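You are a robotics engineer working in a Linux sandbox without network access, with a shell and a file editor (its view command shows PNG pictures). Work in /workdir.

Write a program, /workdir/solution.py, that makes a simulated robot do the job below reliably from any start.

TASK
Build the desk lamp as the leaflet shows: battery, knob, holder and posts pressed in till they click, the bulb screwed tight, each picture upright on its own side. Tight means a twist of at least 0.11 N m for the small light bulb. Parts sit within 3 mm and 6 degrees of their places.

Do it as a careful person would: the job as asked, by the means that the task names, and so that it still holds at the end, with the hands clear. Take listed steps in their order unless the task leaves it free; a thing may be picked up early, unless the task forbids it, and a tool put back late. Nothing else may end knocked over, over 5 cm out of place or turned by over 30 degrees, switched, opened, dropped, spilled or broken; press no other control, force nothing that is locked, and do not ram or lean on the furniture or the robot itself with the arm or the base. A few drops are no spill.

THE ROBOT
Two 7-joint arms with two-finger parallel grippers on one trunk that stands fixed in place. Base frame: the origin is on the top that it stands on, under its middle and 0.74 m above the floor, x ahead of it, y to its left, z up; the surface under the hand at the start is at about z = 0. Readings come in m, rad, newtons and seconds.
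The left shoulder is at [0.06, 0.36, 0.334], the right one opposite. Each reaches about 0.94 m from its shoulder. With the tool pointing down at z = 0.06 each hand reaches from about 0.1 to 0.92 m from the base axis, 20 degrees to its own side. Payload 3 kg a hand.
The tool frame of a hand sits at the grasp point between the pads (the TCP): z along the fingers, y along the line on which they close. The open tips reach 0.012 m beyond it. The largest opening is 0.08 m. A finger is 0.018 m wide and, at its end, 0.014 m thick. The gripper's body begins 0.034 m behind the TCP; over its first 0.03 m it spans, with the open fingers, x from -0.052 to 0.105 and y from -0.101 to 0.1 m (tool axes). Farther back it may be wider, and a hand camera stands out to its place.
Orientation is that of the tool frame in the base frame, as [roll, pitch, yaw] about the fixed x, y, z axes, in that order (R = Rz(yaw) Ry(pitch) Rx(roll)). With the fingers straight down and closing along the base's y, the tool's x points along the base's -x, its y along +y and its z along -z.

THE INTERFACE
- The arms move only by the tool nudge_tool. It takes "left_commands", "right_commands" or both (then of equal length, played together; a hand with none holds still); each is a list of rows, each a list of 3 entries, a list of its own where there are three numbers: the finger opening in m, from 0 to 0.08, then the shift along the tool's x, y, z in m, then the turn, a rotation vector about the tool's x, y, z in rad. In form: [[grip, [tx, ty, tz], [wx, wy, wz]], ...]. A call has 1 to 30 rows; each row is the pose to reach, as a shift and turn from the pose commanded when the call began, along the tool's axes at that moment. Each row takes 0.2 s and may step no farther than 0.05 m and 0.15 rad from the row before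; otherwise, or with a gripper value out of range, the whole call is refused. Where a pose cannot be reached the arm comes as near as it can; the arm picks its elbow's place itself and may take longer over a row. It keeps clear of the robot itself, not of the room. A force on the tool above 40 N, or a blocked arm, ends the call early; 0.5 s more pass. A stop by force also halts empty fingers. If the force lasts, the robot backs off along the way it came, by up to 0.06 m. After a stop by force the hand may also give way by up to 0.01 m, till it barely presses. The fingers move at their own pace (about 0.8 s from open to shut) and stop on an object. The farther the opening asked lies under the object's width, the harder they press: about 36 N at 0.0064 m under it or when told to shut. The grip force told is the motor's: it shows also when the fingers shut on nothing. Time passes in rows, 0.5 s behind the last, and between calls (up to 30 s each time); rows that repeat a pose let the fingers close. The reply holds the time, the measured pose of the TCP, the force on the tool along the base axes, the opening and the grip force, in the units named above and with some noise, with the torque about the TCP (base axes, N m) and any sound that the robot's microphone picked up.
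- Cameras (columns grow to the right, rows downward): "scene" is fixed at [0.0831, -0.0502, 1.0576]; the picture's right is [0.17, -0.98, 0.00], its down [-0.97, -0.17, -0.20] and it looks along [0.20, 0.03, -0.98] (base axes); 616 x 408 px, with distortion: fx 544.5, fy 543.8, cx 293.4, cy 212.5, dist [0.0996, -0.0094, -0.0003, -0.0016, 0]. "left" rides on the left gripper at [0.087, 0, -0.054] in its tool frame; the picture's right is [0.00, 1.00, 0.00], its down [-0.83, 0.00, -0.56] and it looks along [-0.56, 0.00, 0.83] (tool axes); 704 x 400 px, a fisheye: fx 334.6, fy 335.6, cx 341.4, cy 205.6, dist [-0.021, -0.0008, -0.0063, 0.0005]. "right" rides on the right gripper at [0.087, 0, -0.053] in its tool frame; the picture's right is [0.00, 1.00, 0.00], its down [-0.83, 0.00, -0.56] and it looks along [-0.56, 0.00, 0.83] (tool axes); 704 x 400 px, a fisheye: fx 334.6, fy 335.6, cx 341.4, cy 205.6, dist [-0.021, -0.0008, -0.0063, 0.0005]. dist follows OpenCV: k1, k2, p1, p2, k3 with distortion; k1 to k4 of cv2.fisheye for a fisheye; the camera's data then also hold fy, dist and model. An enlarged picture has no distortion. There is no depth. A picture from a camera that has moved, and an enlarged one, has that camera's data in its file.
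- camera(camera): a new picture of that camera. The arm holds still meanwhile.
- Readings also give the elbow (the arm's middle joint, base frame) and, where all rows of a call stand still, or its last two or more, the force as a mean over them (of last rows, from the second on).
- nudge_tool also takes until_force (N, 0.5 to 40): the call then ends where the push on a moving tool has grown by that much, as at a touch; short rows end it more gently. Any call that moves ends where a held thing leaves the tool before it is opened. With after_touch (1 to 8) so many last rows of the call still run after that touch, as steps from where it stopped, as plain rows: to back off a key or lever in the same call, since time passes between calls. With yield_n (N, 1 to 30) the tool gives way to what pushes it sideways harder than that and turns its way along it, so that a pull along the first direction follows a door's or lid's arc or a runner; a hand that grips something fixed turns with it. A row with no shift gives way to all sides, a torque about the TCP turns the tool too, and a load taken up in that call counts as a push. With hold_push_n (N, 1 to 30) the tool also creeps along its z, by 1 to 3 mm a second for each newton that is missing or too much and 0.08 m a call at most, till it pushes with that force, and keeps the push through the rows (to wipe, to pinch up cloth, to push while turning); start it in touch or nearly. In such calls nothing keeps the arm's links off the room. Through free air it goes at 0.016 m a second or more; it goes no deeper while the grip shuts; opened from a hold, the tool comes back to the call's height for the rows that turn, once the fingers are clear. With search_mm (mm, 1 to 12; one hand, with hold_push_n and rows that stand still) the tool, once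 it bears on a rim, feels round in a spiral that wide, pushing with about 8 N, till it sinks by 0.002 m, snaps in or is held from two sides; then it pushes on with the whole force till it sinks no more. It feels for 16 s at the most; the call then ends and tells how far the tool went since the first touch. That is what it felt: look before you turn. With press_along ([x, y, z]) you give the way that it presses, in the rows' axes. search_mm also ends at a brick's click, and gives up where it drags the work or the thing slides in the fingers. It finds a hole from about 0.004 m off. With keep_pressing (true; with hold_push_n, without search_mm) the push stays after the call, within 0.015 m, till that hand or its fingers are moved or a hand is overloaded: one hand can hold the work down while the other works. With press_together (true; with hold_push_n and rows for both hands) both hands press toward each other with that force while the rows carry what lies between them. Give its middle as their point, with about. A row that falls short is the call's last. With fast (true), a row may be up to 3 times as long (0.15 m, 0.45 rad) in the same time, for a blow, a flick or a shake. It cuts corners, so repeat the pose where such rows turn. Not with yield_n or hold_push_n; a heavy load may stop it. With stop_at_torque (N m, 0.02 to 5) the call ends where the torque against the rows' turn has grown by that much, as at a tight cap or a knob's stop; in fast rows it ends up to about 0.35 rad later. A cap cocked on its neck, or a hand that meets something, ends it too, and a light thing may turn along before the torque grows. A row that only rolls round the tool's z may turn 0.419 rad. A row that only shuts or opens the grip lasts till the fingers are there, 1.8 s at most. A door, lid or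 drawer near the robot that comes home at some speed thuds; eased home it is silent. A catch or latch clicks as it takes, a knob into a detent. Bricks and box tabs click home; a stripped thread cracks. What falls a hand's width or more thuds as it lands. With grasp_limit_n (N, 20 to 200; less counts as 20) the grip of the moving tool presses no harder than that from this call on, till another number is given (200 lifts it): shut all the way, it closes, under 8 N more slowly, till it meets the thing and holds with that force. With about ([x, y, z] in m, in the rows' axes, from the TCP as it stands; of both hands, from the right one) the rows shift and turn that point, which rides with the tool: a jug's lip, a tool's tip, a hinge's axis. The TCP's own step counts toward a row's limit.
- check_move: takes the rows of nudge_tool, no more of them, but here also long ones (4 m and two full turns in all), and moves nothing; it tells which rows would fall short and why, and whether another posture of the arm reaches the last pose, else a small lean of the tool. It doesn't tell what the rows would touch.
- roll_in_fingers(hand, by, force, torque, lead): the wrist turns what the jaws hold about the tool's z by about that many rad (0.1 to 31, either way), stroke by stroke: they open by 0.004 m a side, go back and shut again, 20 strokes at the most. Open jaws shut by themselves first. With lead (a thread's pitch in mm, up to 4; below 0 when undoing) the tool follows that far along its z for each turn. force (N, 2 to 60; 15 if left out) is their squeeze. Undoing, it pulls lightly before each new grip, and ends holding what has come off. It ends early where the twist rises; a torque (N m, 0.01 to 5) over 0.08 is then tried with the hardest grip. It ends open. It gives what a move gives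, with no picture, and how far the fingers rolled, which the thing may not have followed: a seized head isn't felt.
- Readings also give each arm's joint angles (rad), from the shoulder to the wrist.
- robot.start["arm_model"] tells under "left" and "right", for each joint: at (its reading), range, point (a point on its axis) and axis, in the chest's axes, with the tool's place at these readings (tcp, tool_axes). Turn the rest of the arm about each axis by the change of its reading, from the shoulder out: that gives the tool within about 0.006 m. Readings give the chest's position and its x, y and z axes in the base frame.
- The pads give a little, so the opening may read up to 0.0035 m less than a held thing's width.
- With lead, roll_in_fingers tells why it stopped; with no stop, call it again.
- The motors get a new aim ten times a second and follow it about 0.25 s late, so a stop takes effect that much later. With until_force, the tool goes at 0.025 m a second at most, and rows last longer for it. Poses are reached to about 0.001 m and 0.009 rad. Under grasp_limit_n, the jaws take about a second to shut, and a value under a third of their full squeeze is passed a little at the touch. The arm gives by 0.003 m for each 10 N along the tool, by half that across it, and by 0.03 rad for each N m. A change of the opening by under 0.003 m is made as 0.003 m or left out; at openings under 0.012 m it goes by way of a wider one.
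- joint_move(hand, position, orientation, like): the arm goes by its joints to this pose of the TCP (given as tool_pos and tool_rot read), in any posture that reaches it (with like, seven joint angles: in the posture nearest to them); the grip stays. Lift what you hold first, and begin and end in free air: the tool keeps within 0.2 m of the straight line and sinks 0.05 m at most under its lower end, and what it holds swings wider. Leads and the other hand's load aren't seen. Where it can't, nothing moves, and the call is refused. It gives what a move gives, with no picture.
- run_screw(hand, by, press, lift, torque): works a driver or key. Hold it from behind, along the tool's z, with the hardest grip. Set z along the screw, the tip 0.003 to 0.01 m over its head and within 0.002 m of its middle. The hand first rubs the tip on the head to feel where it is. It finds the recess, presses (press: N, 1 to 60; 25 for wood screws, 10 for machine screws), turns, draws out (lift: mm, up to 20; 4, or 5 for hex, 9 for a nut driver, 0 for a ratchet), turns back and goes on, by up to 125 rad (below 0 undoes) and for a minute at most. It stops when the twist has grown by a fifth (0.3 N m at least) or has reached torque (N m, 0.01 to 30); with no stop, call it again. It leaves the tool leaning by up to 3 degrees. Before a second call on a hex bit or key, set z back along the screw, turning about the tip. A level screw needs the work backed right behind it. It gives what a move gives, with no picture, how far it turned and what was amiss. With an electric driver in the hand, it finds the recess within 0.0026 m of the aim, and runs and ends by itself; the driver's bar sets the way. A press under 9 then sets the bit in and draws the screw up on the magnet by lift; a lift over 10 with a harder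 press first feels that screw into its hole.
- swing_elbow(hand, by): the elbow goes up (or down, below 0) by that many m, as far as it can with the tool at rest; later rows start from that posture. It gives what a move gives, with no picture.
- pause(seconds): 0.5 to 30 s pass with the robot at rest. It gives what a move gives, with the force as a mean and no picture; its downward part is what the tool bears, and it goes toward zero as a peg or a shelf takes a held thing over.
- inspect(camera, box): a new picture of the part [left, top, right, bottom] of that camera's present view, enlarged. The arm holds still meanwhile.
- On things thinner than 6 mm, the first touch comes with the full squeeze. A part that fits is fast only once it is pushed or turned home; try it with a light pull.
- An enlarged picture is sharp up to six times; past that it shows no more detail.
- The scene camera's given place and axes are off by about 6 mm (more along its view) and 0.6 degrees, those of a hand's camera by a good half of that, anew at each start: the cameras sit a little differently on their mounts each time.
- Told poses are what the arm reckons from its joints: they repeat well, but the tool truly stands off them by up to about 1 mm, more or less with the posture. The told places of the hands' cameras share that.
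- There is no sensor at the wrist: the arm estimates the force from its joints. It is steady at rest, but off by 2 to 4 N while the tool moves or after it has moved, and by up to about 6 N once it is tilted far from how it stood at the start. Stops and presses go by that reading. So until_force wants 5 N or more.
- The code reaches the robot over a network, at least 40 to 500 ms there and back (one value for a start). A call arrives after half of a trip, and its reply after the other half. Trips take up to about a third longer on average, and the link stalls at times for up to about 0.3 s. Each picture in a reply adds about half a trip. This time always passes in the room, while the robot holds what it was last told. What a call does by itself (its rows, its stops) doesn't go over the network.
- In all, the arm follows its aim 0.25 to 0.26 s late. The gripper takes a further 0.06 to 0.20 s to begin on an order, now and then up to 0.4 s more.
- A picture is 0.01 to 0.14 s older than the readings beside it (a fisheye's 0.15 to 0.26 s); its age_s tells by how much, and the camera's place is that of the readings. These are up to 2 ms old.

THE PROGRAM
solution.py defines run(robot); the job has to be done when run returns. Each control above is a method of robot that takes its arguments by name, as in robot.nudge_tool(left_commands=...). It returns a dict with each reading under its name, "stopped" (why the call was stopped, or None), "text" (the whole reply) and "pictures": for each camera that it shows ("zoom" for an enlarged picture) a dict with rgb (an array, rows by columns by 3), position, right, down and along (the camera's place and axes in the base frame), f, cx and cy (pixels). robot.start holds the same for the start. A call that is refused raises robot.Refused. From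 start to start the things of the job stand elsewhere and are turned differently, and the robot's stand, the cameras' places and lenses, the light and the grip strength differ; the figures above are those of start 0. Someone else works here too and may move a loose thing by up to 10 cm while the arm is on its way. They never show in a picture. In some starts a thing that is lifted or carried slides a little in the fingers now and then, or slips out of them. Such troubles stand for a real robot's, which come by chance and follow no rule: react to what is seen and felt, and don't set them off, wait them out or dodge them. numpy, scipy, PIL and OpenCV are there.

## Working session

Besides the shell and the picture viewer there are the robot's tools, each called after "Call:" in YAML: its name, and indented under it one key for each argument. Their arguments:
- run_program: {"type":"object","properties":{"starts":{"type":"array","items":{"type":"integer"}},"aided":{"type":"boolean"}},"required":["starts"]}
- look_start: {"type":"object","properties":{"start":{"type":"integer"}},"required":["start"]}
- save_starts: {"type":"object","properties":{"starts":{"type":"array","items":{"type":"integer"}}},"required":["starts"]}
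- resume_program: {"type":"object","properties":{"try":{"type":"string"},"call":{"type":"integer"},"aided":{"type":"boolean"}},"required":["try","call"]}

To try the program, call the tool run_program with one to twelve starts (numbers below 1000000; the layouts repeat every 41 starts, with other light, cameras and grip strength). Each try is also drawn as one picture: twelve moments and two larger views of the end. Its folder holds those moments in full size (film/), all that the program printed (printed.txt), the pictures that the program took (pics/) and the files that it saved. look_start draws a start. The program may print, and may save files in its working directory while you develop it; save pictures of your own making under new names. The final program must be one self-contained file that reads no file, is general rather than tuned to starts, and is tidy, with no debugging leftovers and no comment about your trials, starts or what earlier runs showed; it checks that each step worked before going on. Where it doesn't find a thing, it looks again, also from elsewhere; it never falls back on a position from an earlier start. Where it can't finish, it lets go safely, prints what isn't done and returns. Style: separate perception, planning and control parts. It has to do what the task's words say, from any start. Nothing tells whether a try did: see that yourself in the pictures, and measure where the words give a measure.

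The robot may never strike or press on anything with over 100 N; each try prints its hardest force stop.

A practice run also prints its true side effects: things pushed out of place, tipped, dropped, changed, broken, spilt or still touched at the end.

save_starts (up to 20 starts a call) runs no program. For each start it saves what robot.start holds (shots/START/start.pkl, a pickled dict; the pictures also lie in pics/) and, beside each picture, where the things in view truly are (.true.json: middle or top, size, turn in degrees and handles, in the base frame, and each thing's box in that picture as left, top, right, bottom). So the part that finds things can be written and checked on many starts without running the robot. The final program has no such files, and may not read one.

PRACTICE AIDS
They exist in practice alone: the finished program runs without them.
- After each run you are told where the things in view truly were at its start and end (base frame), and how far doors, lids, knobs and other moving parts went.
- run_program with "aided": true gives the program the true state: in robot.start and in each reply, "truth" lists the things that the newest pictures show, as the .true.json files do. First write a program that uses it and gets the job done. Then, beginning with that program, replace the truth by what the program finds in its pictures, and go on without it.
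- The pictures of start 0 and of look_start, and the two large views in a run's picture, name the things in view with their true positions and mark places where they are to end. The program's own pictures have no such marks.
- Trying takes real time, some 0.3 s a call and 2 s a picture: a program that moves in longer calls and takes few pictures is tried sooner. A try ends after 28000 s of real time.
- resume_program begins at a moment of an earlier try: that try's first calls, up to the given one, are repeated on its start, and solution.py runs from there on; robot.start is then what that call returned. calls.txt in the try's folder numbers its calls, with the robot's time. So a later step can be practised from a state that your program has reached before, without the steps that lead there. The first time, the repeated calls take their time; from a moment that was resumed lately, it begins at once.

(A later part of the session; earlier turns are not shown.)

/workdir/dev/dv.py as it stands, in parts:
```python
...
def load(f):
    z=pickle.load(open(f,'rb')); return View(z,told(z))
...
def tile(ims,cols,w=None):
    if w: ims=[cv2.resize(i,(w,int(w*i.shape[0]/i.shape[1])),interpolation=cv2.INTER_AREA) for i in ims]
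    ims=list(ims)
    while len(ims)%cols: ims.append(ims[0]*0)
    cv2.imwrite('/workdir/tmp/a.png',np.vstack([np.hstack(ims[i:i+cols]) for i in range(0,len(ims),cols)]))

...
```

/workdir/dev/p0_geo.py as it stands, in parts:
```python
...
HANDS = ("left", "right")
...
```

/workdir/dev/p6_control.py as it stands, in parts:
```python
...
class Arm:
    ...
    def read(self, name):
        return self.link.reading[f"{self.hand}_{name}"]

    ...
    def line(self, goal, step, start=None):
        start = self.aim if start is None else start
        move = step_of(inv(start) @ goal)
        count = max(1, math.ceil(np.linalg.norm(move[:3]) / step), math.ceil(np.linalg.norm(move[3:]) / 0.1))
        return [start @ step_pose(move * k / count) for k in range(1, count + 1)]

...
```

View /workdir/tmp/a.png

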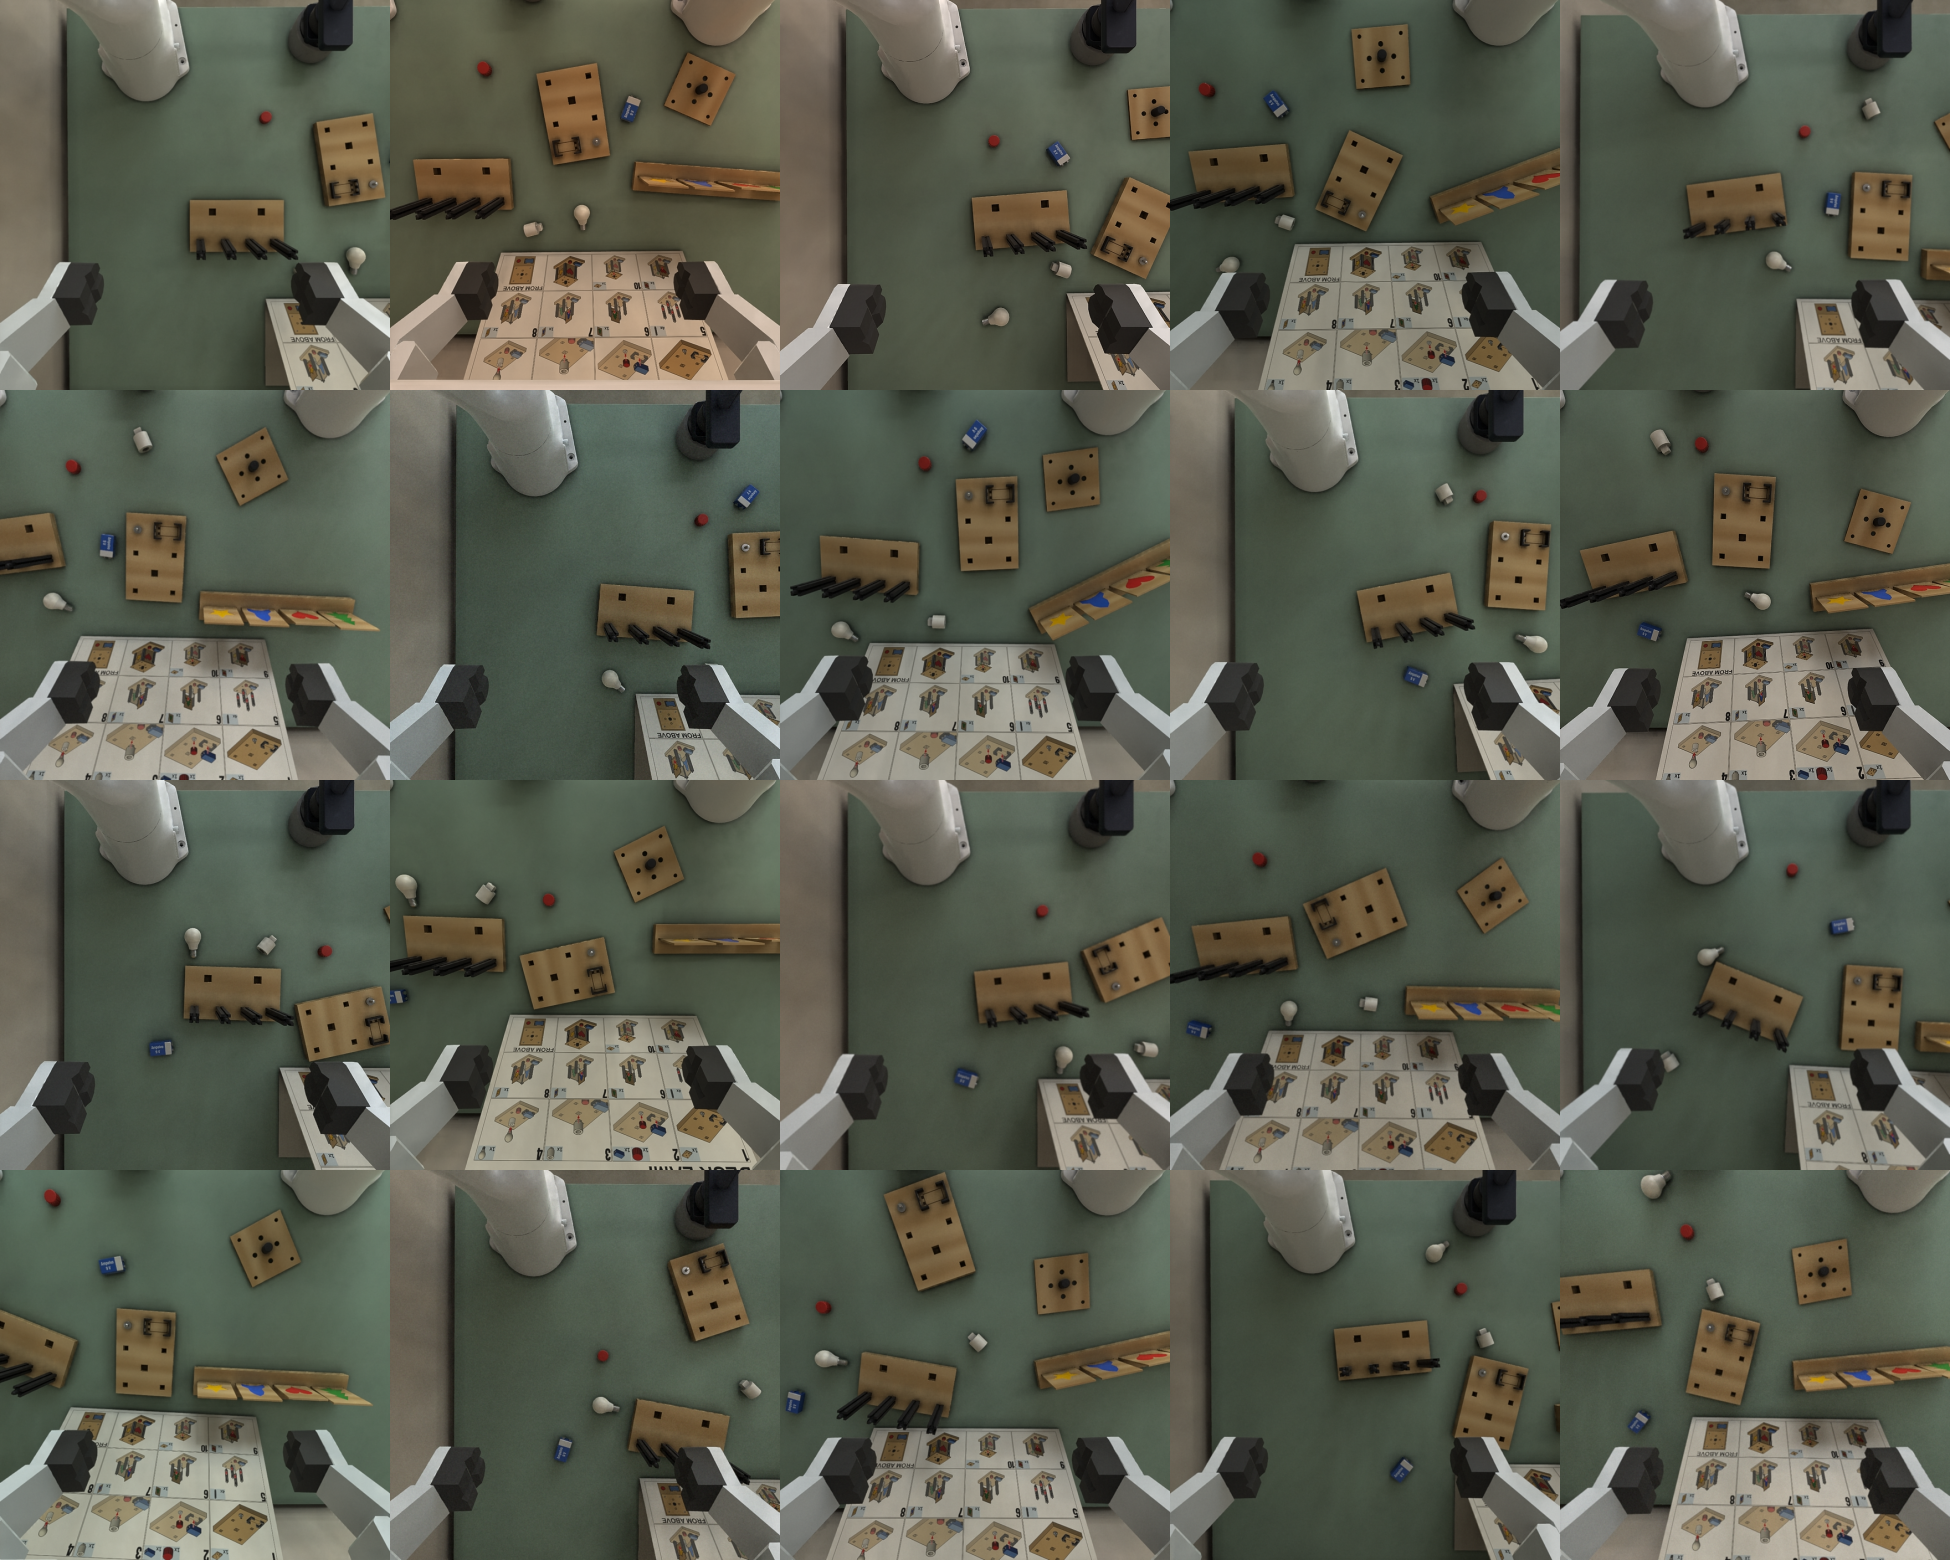

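```bash
cd /workdir; cat > tmp/t.py <<'E'
exec(open('/workdir/dev/dv.py').read())
H=np.zeros((2,400,400)); C=np.zeros((2,400,400,3))
for s in range(1,11):
    out,T=pickle.load(open(f'runs/008_start{s}/views.pkl','rb'))
    for h in HANDS:
        os_=[o for o in out if o['hand']==h]; row=[]
        for k,o in enumerate(os_):
            L=np.log(cv2.GaussianBlur(o['rgb'].astype('f4'),(0,0),1.2)+4); a=L[...,0]-L[...,1]; b=L[...,2]-L[...,1]; l=L.mean(2)
            if k==0: m=a<np.percentile(a,60); a0,b0,l0=np.median(a[m]),np.median(b[m]),np.median(l[m])
            m=(abs(a-a0)<.08)&(abs(b-b0)<.08)
            row.append('%.2f/%.2f/%.2f'%(np.median(a[m])-a0,np.median(b[m])-b0,np.median(l[m])-l0))
            flat=np.abs(cv2.Laplacian(l,cv2.CV_32F))+np.hypot(*np.gradient(l))<.03
            if o['name']=='survey': continue
            for j,(u,w) in enumerate(((a-a0,b-b0),(a-a0,(l-l0)*.6))):
                x=np.clip((u[flat]*130+170).astype(int),0,399); y=np.clip((-w[flat]*130+170).astype(int),0,399)
                np.add.at(H[j],(y,x),1); np.add.at(C[j],(y,x),o['rgb'][flat][:,::-1])
        print(s,h,'%.2f %.2f %.2f'%(a0,b0,l0),' '.join(row[1:]))
ims=[]
for j in range(2):
  for mode in range(2):
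    im=(np.clip(C[j]/np.maximum(H[j],1)[...,None]*1.6,0,255)*(H[j]>3)[...,None]+255*(H[j]<=3)[...,None] if mode==0 else np.repeat((np.log1p(H[j])*22)[...,None],3,2)).clip(0,255).astype('u1')
    im=cv2.resize(im,(800,800),interpolation=cv2.INTER_NEAREST)
    for t in np.arange(-1.25,1.8,.25):
        cv2.line(im,(int(340+260*t),0),(int(340+260*t),800),(128,128,128)); cv2.putText(im,'%.2f'%t,(int(340+260*t),790),0,.4,(0,0,255))
        cv2.line(im,(0,int(340+260*t)),(800,int(340+260*t)),(128,128,128)); cv2.putText(im,'%.2f'%(-t/(1,.6)[j]),(0,int(340+260*t)),0,.4,(0,0,255))
    ims.append(im)
tile(ims,2)
E
python3 tmp/t.py
```

```text
1 left 0.00 -0.24 4.64 0.00/-0.01/-0.22 0.00/-0.01/-0.29 0.00/-0.01/-0.27 0.00/-0.00/-0.18 0.01/-0.00/-0.21 0.00/-0.01/-0.24 0.00/-0.01/-0.28 0.00/-0.01/-0.25 0.02/-0.03/-0.27
1 right -0.12 -0.19 4.43 -0.00/-0.00/-0.14 -0.00/0.00/-0.01 -0.00/-0.00/-0.10 0.00/0.01/0.00 -0.00/0.00/0.02 0.00/0.01/-0.03 -0.00/-0.00/-0.16 -0.01/0.00/0.01
2 left -0.13 -0.17 4.42 0.00/-0.01/-0.16 -0.00/-0.01/-0.17 -0.00/-0.00/-0.11 -0.00/-0.01/-0.21 -0.00/0.00/-0.06 -0.00/0.00/-0.15 0.02/-0.01/-0.05 -0.01/0.00/-0.08
2 right -0.06 -0.19 4.40 -0.00/0.00/0.06 -0.00/0.00/0.02 0.00/-0.00/-0.01 0.01/0.01/-0.03 -0.00/0.01/-0.02 0.00/0.01/0.08 0.00/-0.01/-0.16 -0.01/0.01/0.06
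3 left -0.12 -0.14 4.52 -0.00/-0.01/-0.01 -0.00/-0.01/0.01 0.00/-0.01/-0.03 0.00/-0.02/-0.15 0.00/-0.01/-0.03 0.01/-0.00/-0.10 0.02/-0.02/-0.02
3 right -0.11 -0.17 4.37 0.00/0.00/-0.07 0.00/0.01/0.00 -0.00/0.00/0.02 0.01/0.02/0.10 0.00/0.01/0.09 0.00/0.02/0.11 -0.01/0.01/0.11 -0.00/0.00/-0.02 -0.01/0.01/0.06 -0.01/0.01/0.09
4 left -0.14 -0.15 4.44 -0.00/-0.00/-0.06 0.01/-0.00/-0.08 0.01/-0.01/-0.13 0.00/-0.00/-0.16 0.01/-0.00/-0.08 0.01/-0.00/-0.16 -0.01/0.01/-0.05 0.01/-0.02/-0.13
4 right -0.16 -0.14 4.37 -0.00/-0.00/-0.01 0.00/-0.00/0.01 0.00/-0.00/0.05 0.01/0.01/0.10 0.00/0.00/0.05 0.01/0.01/-0.01 -0.00/0.00/0.03 0.00/-0.01/-0.10 -0.00/0.00/-0.02
5 left -0.10 -0.17 4.42 0.00/-0.01/-0.08 0.00/-0.00/-0.10 0.00/-0.00/-0.08 0.00/0.00/-0.05 0.01/-0.00/-0.03 0.01/0.00/-0.03 0.00/-0.01/-0.21 0.02/-0.02/-0.10 0.01/-0.01/-0.10
5 right -0.13 -0.17 4.41 -0.00/0.00/-0.08 0.00/0.01/-0.05 0.00/0.00/-0.02 0.01/0.02/0.02 -0.00/0.01/0.07 0.01/0.01/0.12 -0.00/0.01/0.08 0.00/-0.01/-0.23 -0.00/0.01/0.05
6 left -0.13 -0.19 4.34 0.00/-0.00/0.07 0.00/-0.01/-0.08 0.00/-0.00/-0.07 0.00/-0.00/-0.01 0.01/0.00/-0.03 0.01/0.00/-0.03 0.02/-0.02/0.01
6 right -0.14 -0.15 4.36 -0.00/-0.00/-0.05 0.01/-0.00/-0.05 0.00/-0.00/0.08 0.01/0.01/0.05 0.00/0.01/-0.02 -0.00/0.01/0.04 -0.00/-0.01/-0.10 -0.01/0.01/0.12
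7 left -0.12 -0.16 4.39 0.00/-0.01/-0.09 0.00/-0.01/-0.09 0.00/-0.01/-0.09 0.00/-0.00/0.00 0.01/-0.00/-0.00 0.01/-0.00/0.03 0.00/-0.01/-0.08 0.02/-0.02/-0.09
7 right -0.10 -0.17 4.34 -0.00/-0.00/0.07 0.00/-0.00/-0.02 -0.00/-0.00/-0.00 0.01/0.02/0.07 -0.00/0.00/0.08 0.00/0.01/0.11 -0.00/-0.01/-0.09 -0.01/0.00/0.02
8 left -0.17 -0.17 4.40 -0.00/-0.00/0.10 -0.00/-0.01/-0.17 0.00/-0.01/-0.12 0.01/-0.01/-0.10 0.00/-0.00/-0.04 0.00/0.00/-0.10 0.02/-0.03/-0.12
8 right -0.13 -0.16 4.30 0.00/0.00/0.16 0.01/0.01/0.09 0.01/-0.00/0.19 0.01/0.02/0.27 0.00/0.01/0.16 0.01/0.01/0.21 -0.00/0.01/0.37
9 left -0.13 -0.16 4.48 0.00/-0.00/-0.08 -0.00/-0.00/-0.02 0.00/0.00/0.03 0.00/0.00/-0.02 0.00/0.01/-0.02 -0.00/0.00/0.02 0.02/-0.02/-0.10
9 right -0.12 -0.17 4.36 0.00/-0.00/0.01 0.01/0.01/0.09 -0.00/0.00/0.04 0.01/0.01/0.06 -0.00/0.00/0.02 -0.01/0.01/-0.04 -0.00/0.00/0.03
10 left -0.12 -0.15 4.52 0.00/-0.01/-0.07 0.00/-0.01/-0.14 0.00/-0.01/-0.20 0.01/-0.01/-0.14 0.00/-0.01/-0.24 0.00/-0.00/-0.17 0.02/-0.02/-0.18
10 right -0.12 -0.18 4.27 0.00/-0.00/0.11 0.00/0.00/0.10 0.01/-0.00/0.03 0.01/0.01/0.03 0.00/0.01/0.11 0.01/0.01/0.14 -0.00/0.01/0.20 0.00/0.01/0.23
```

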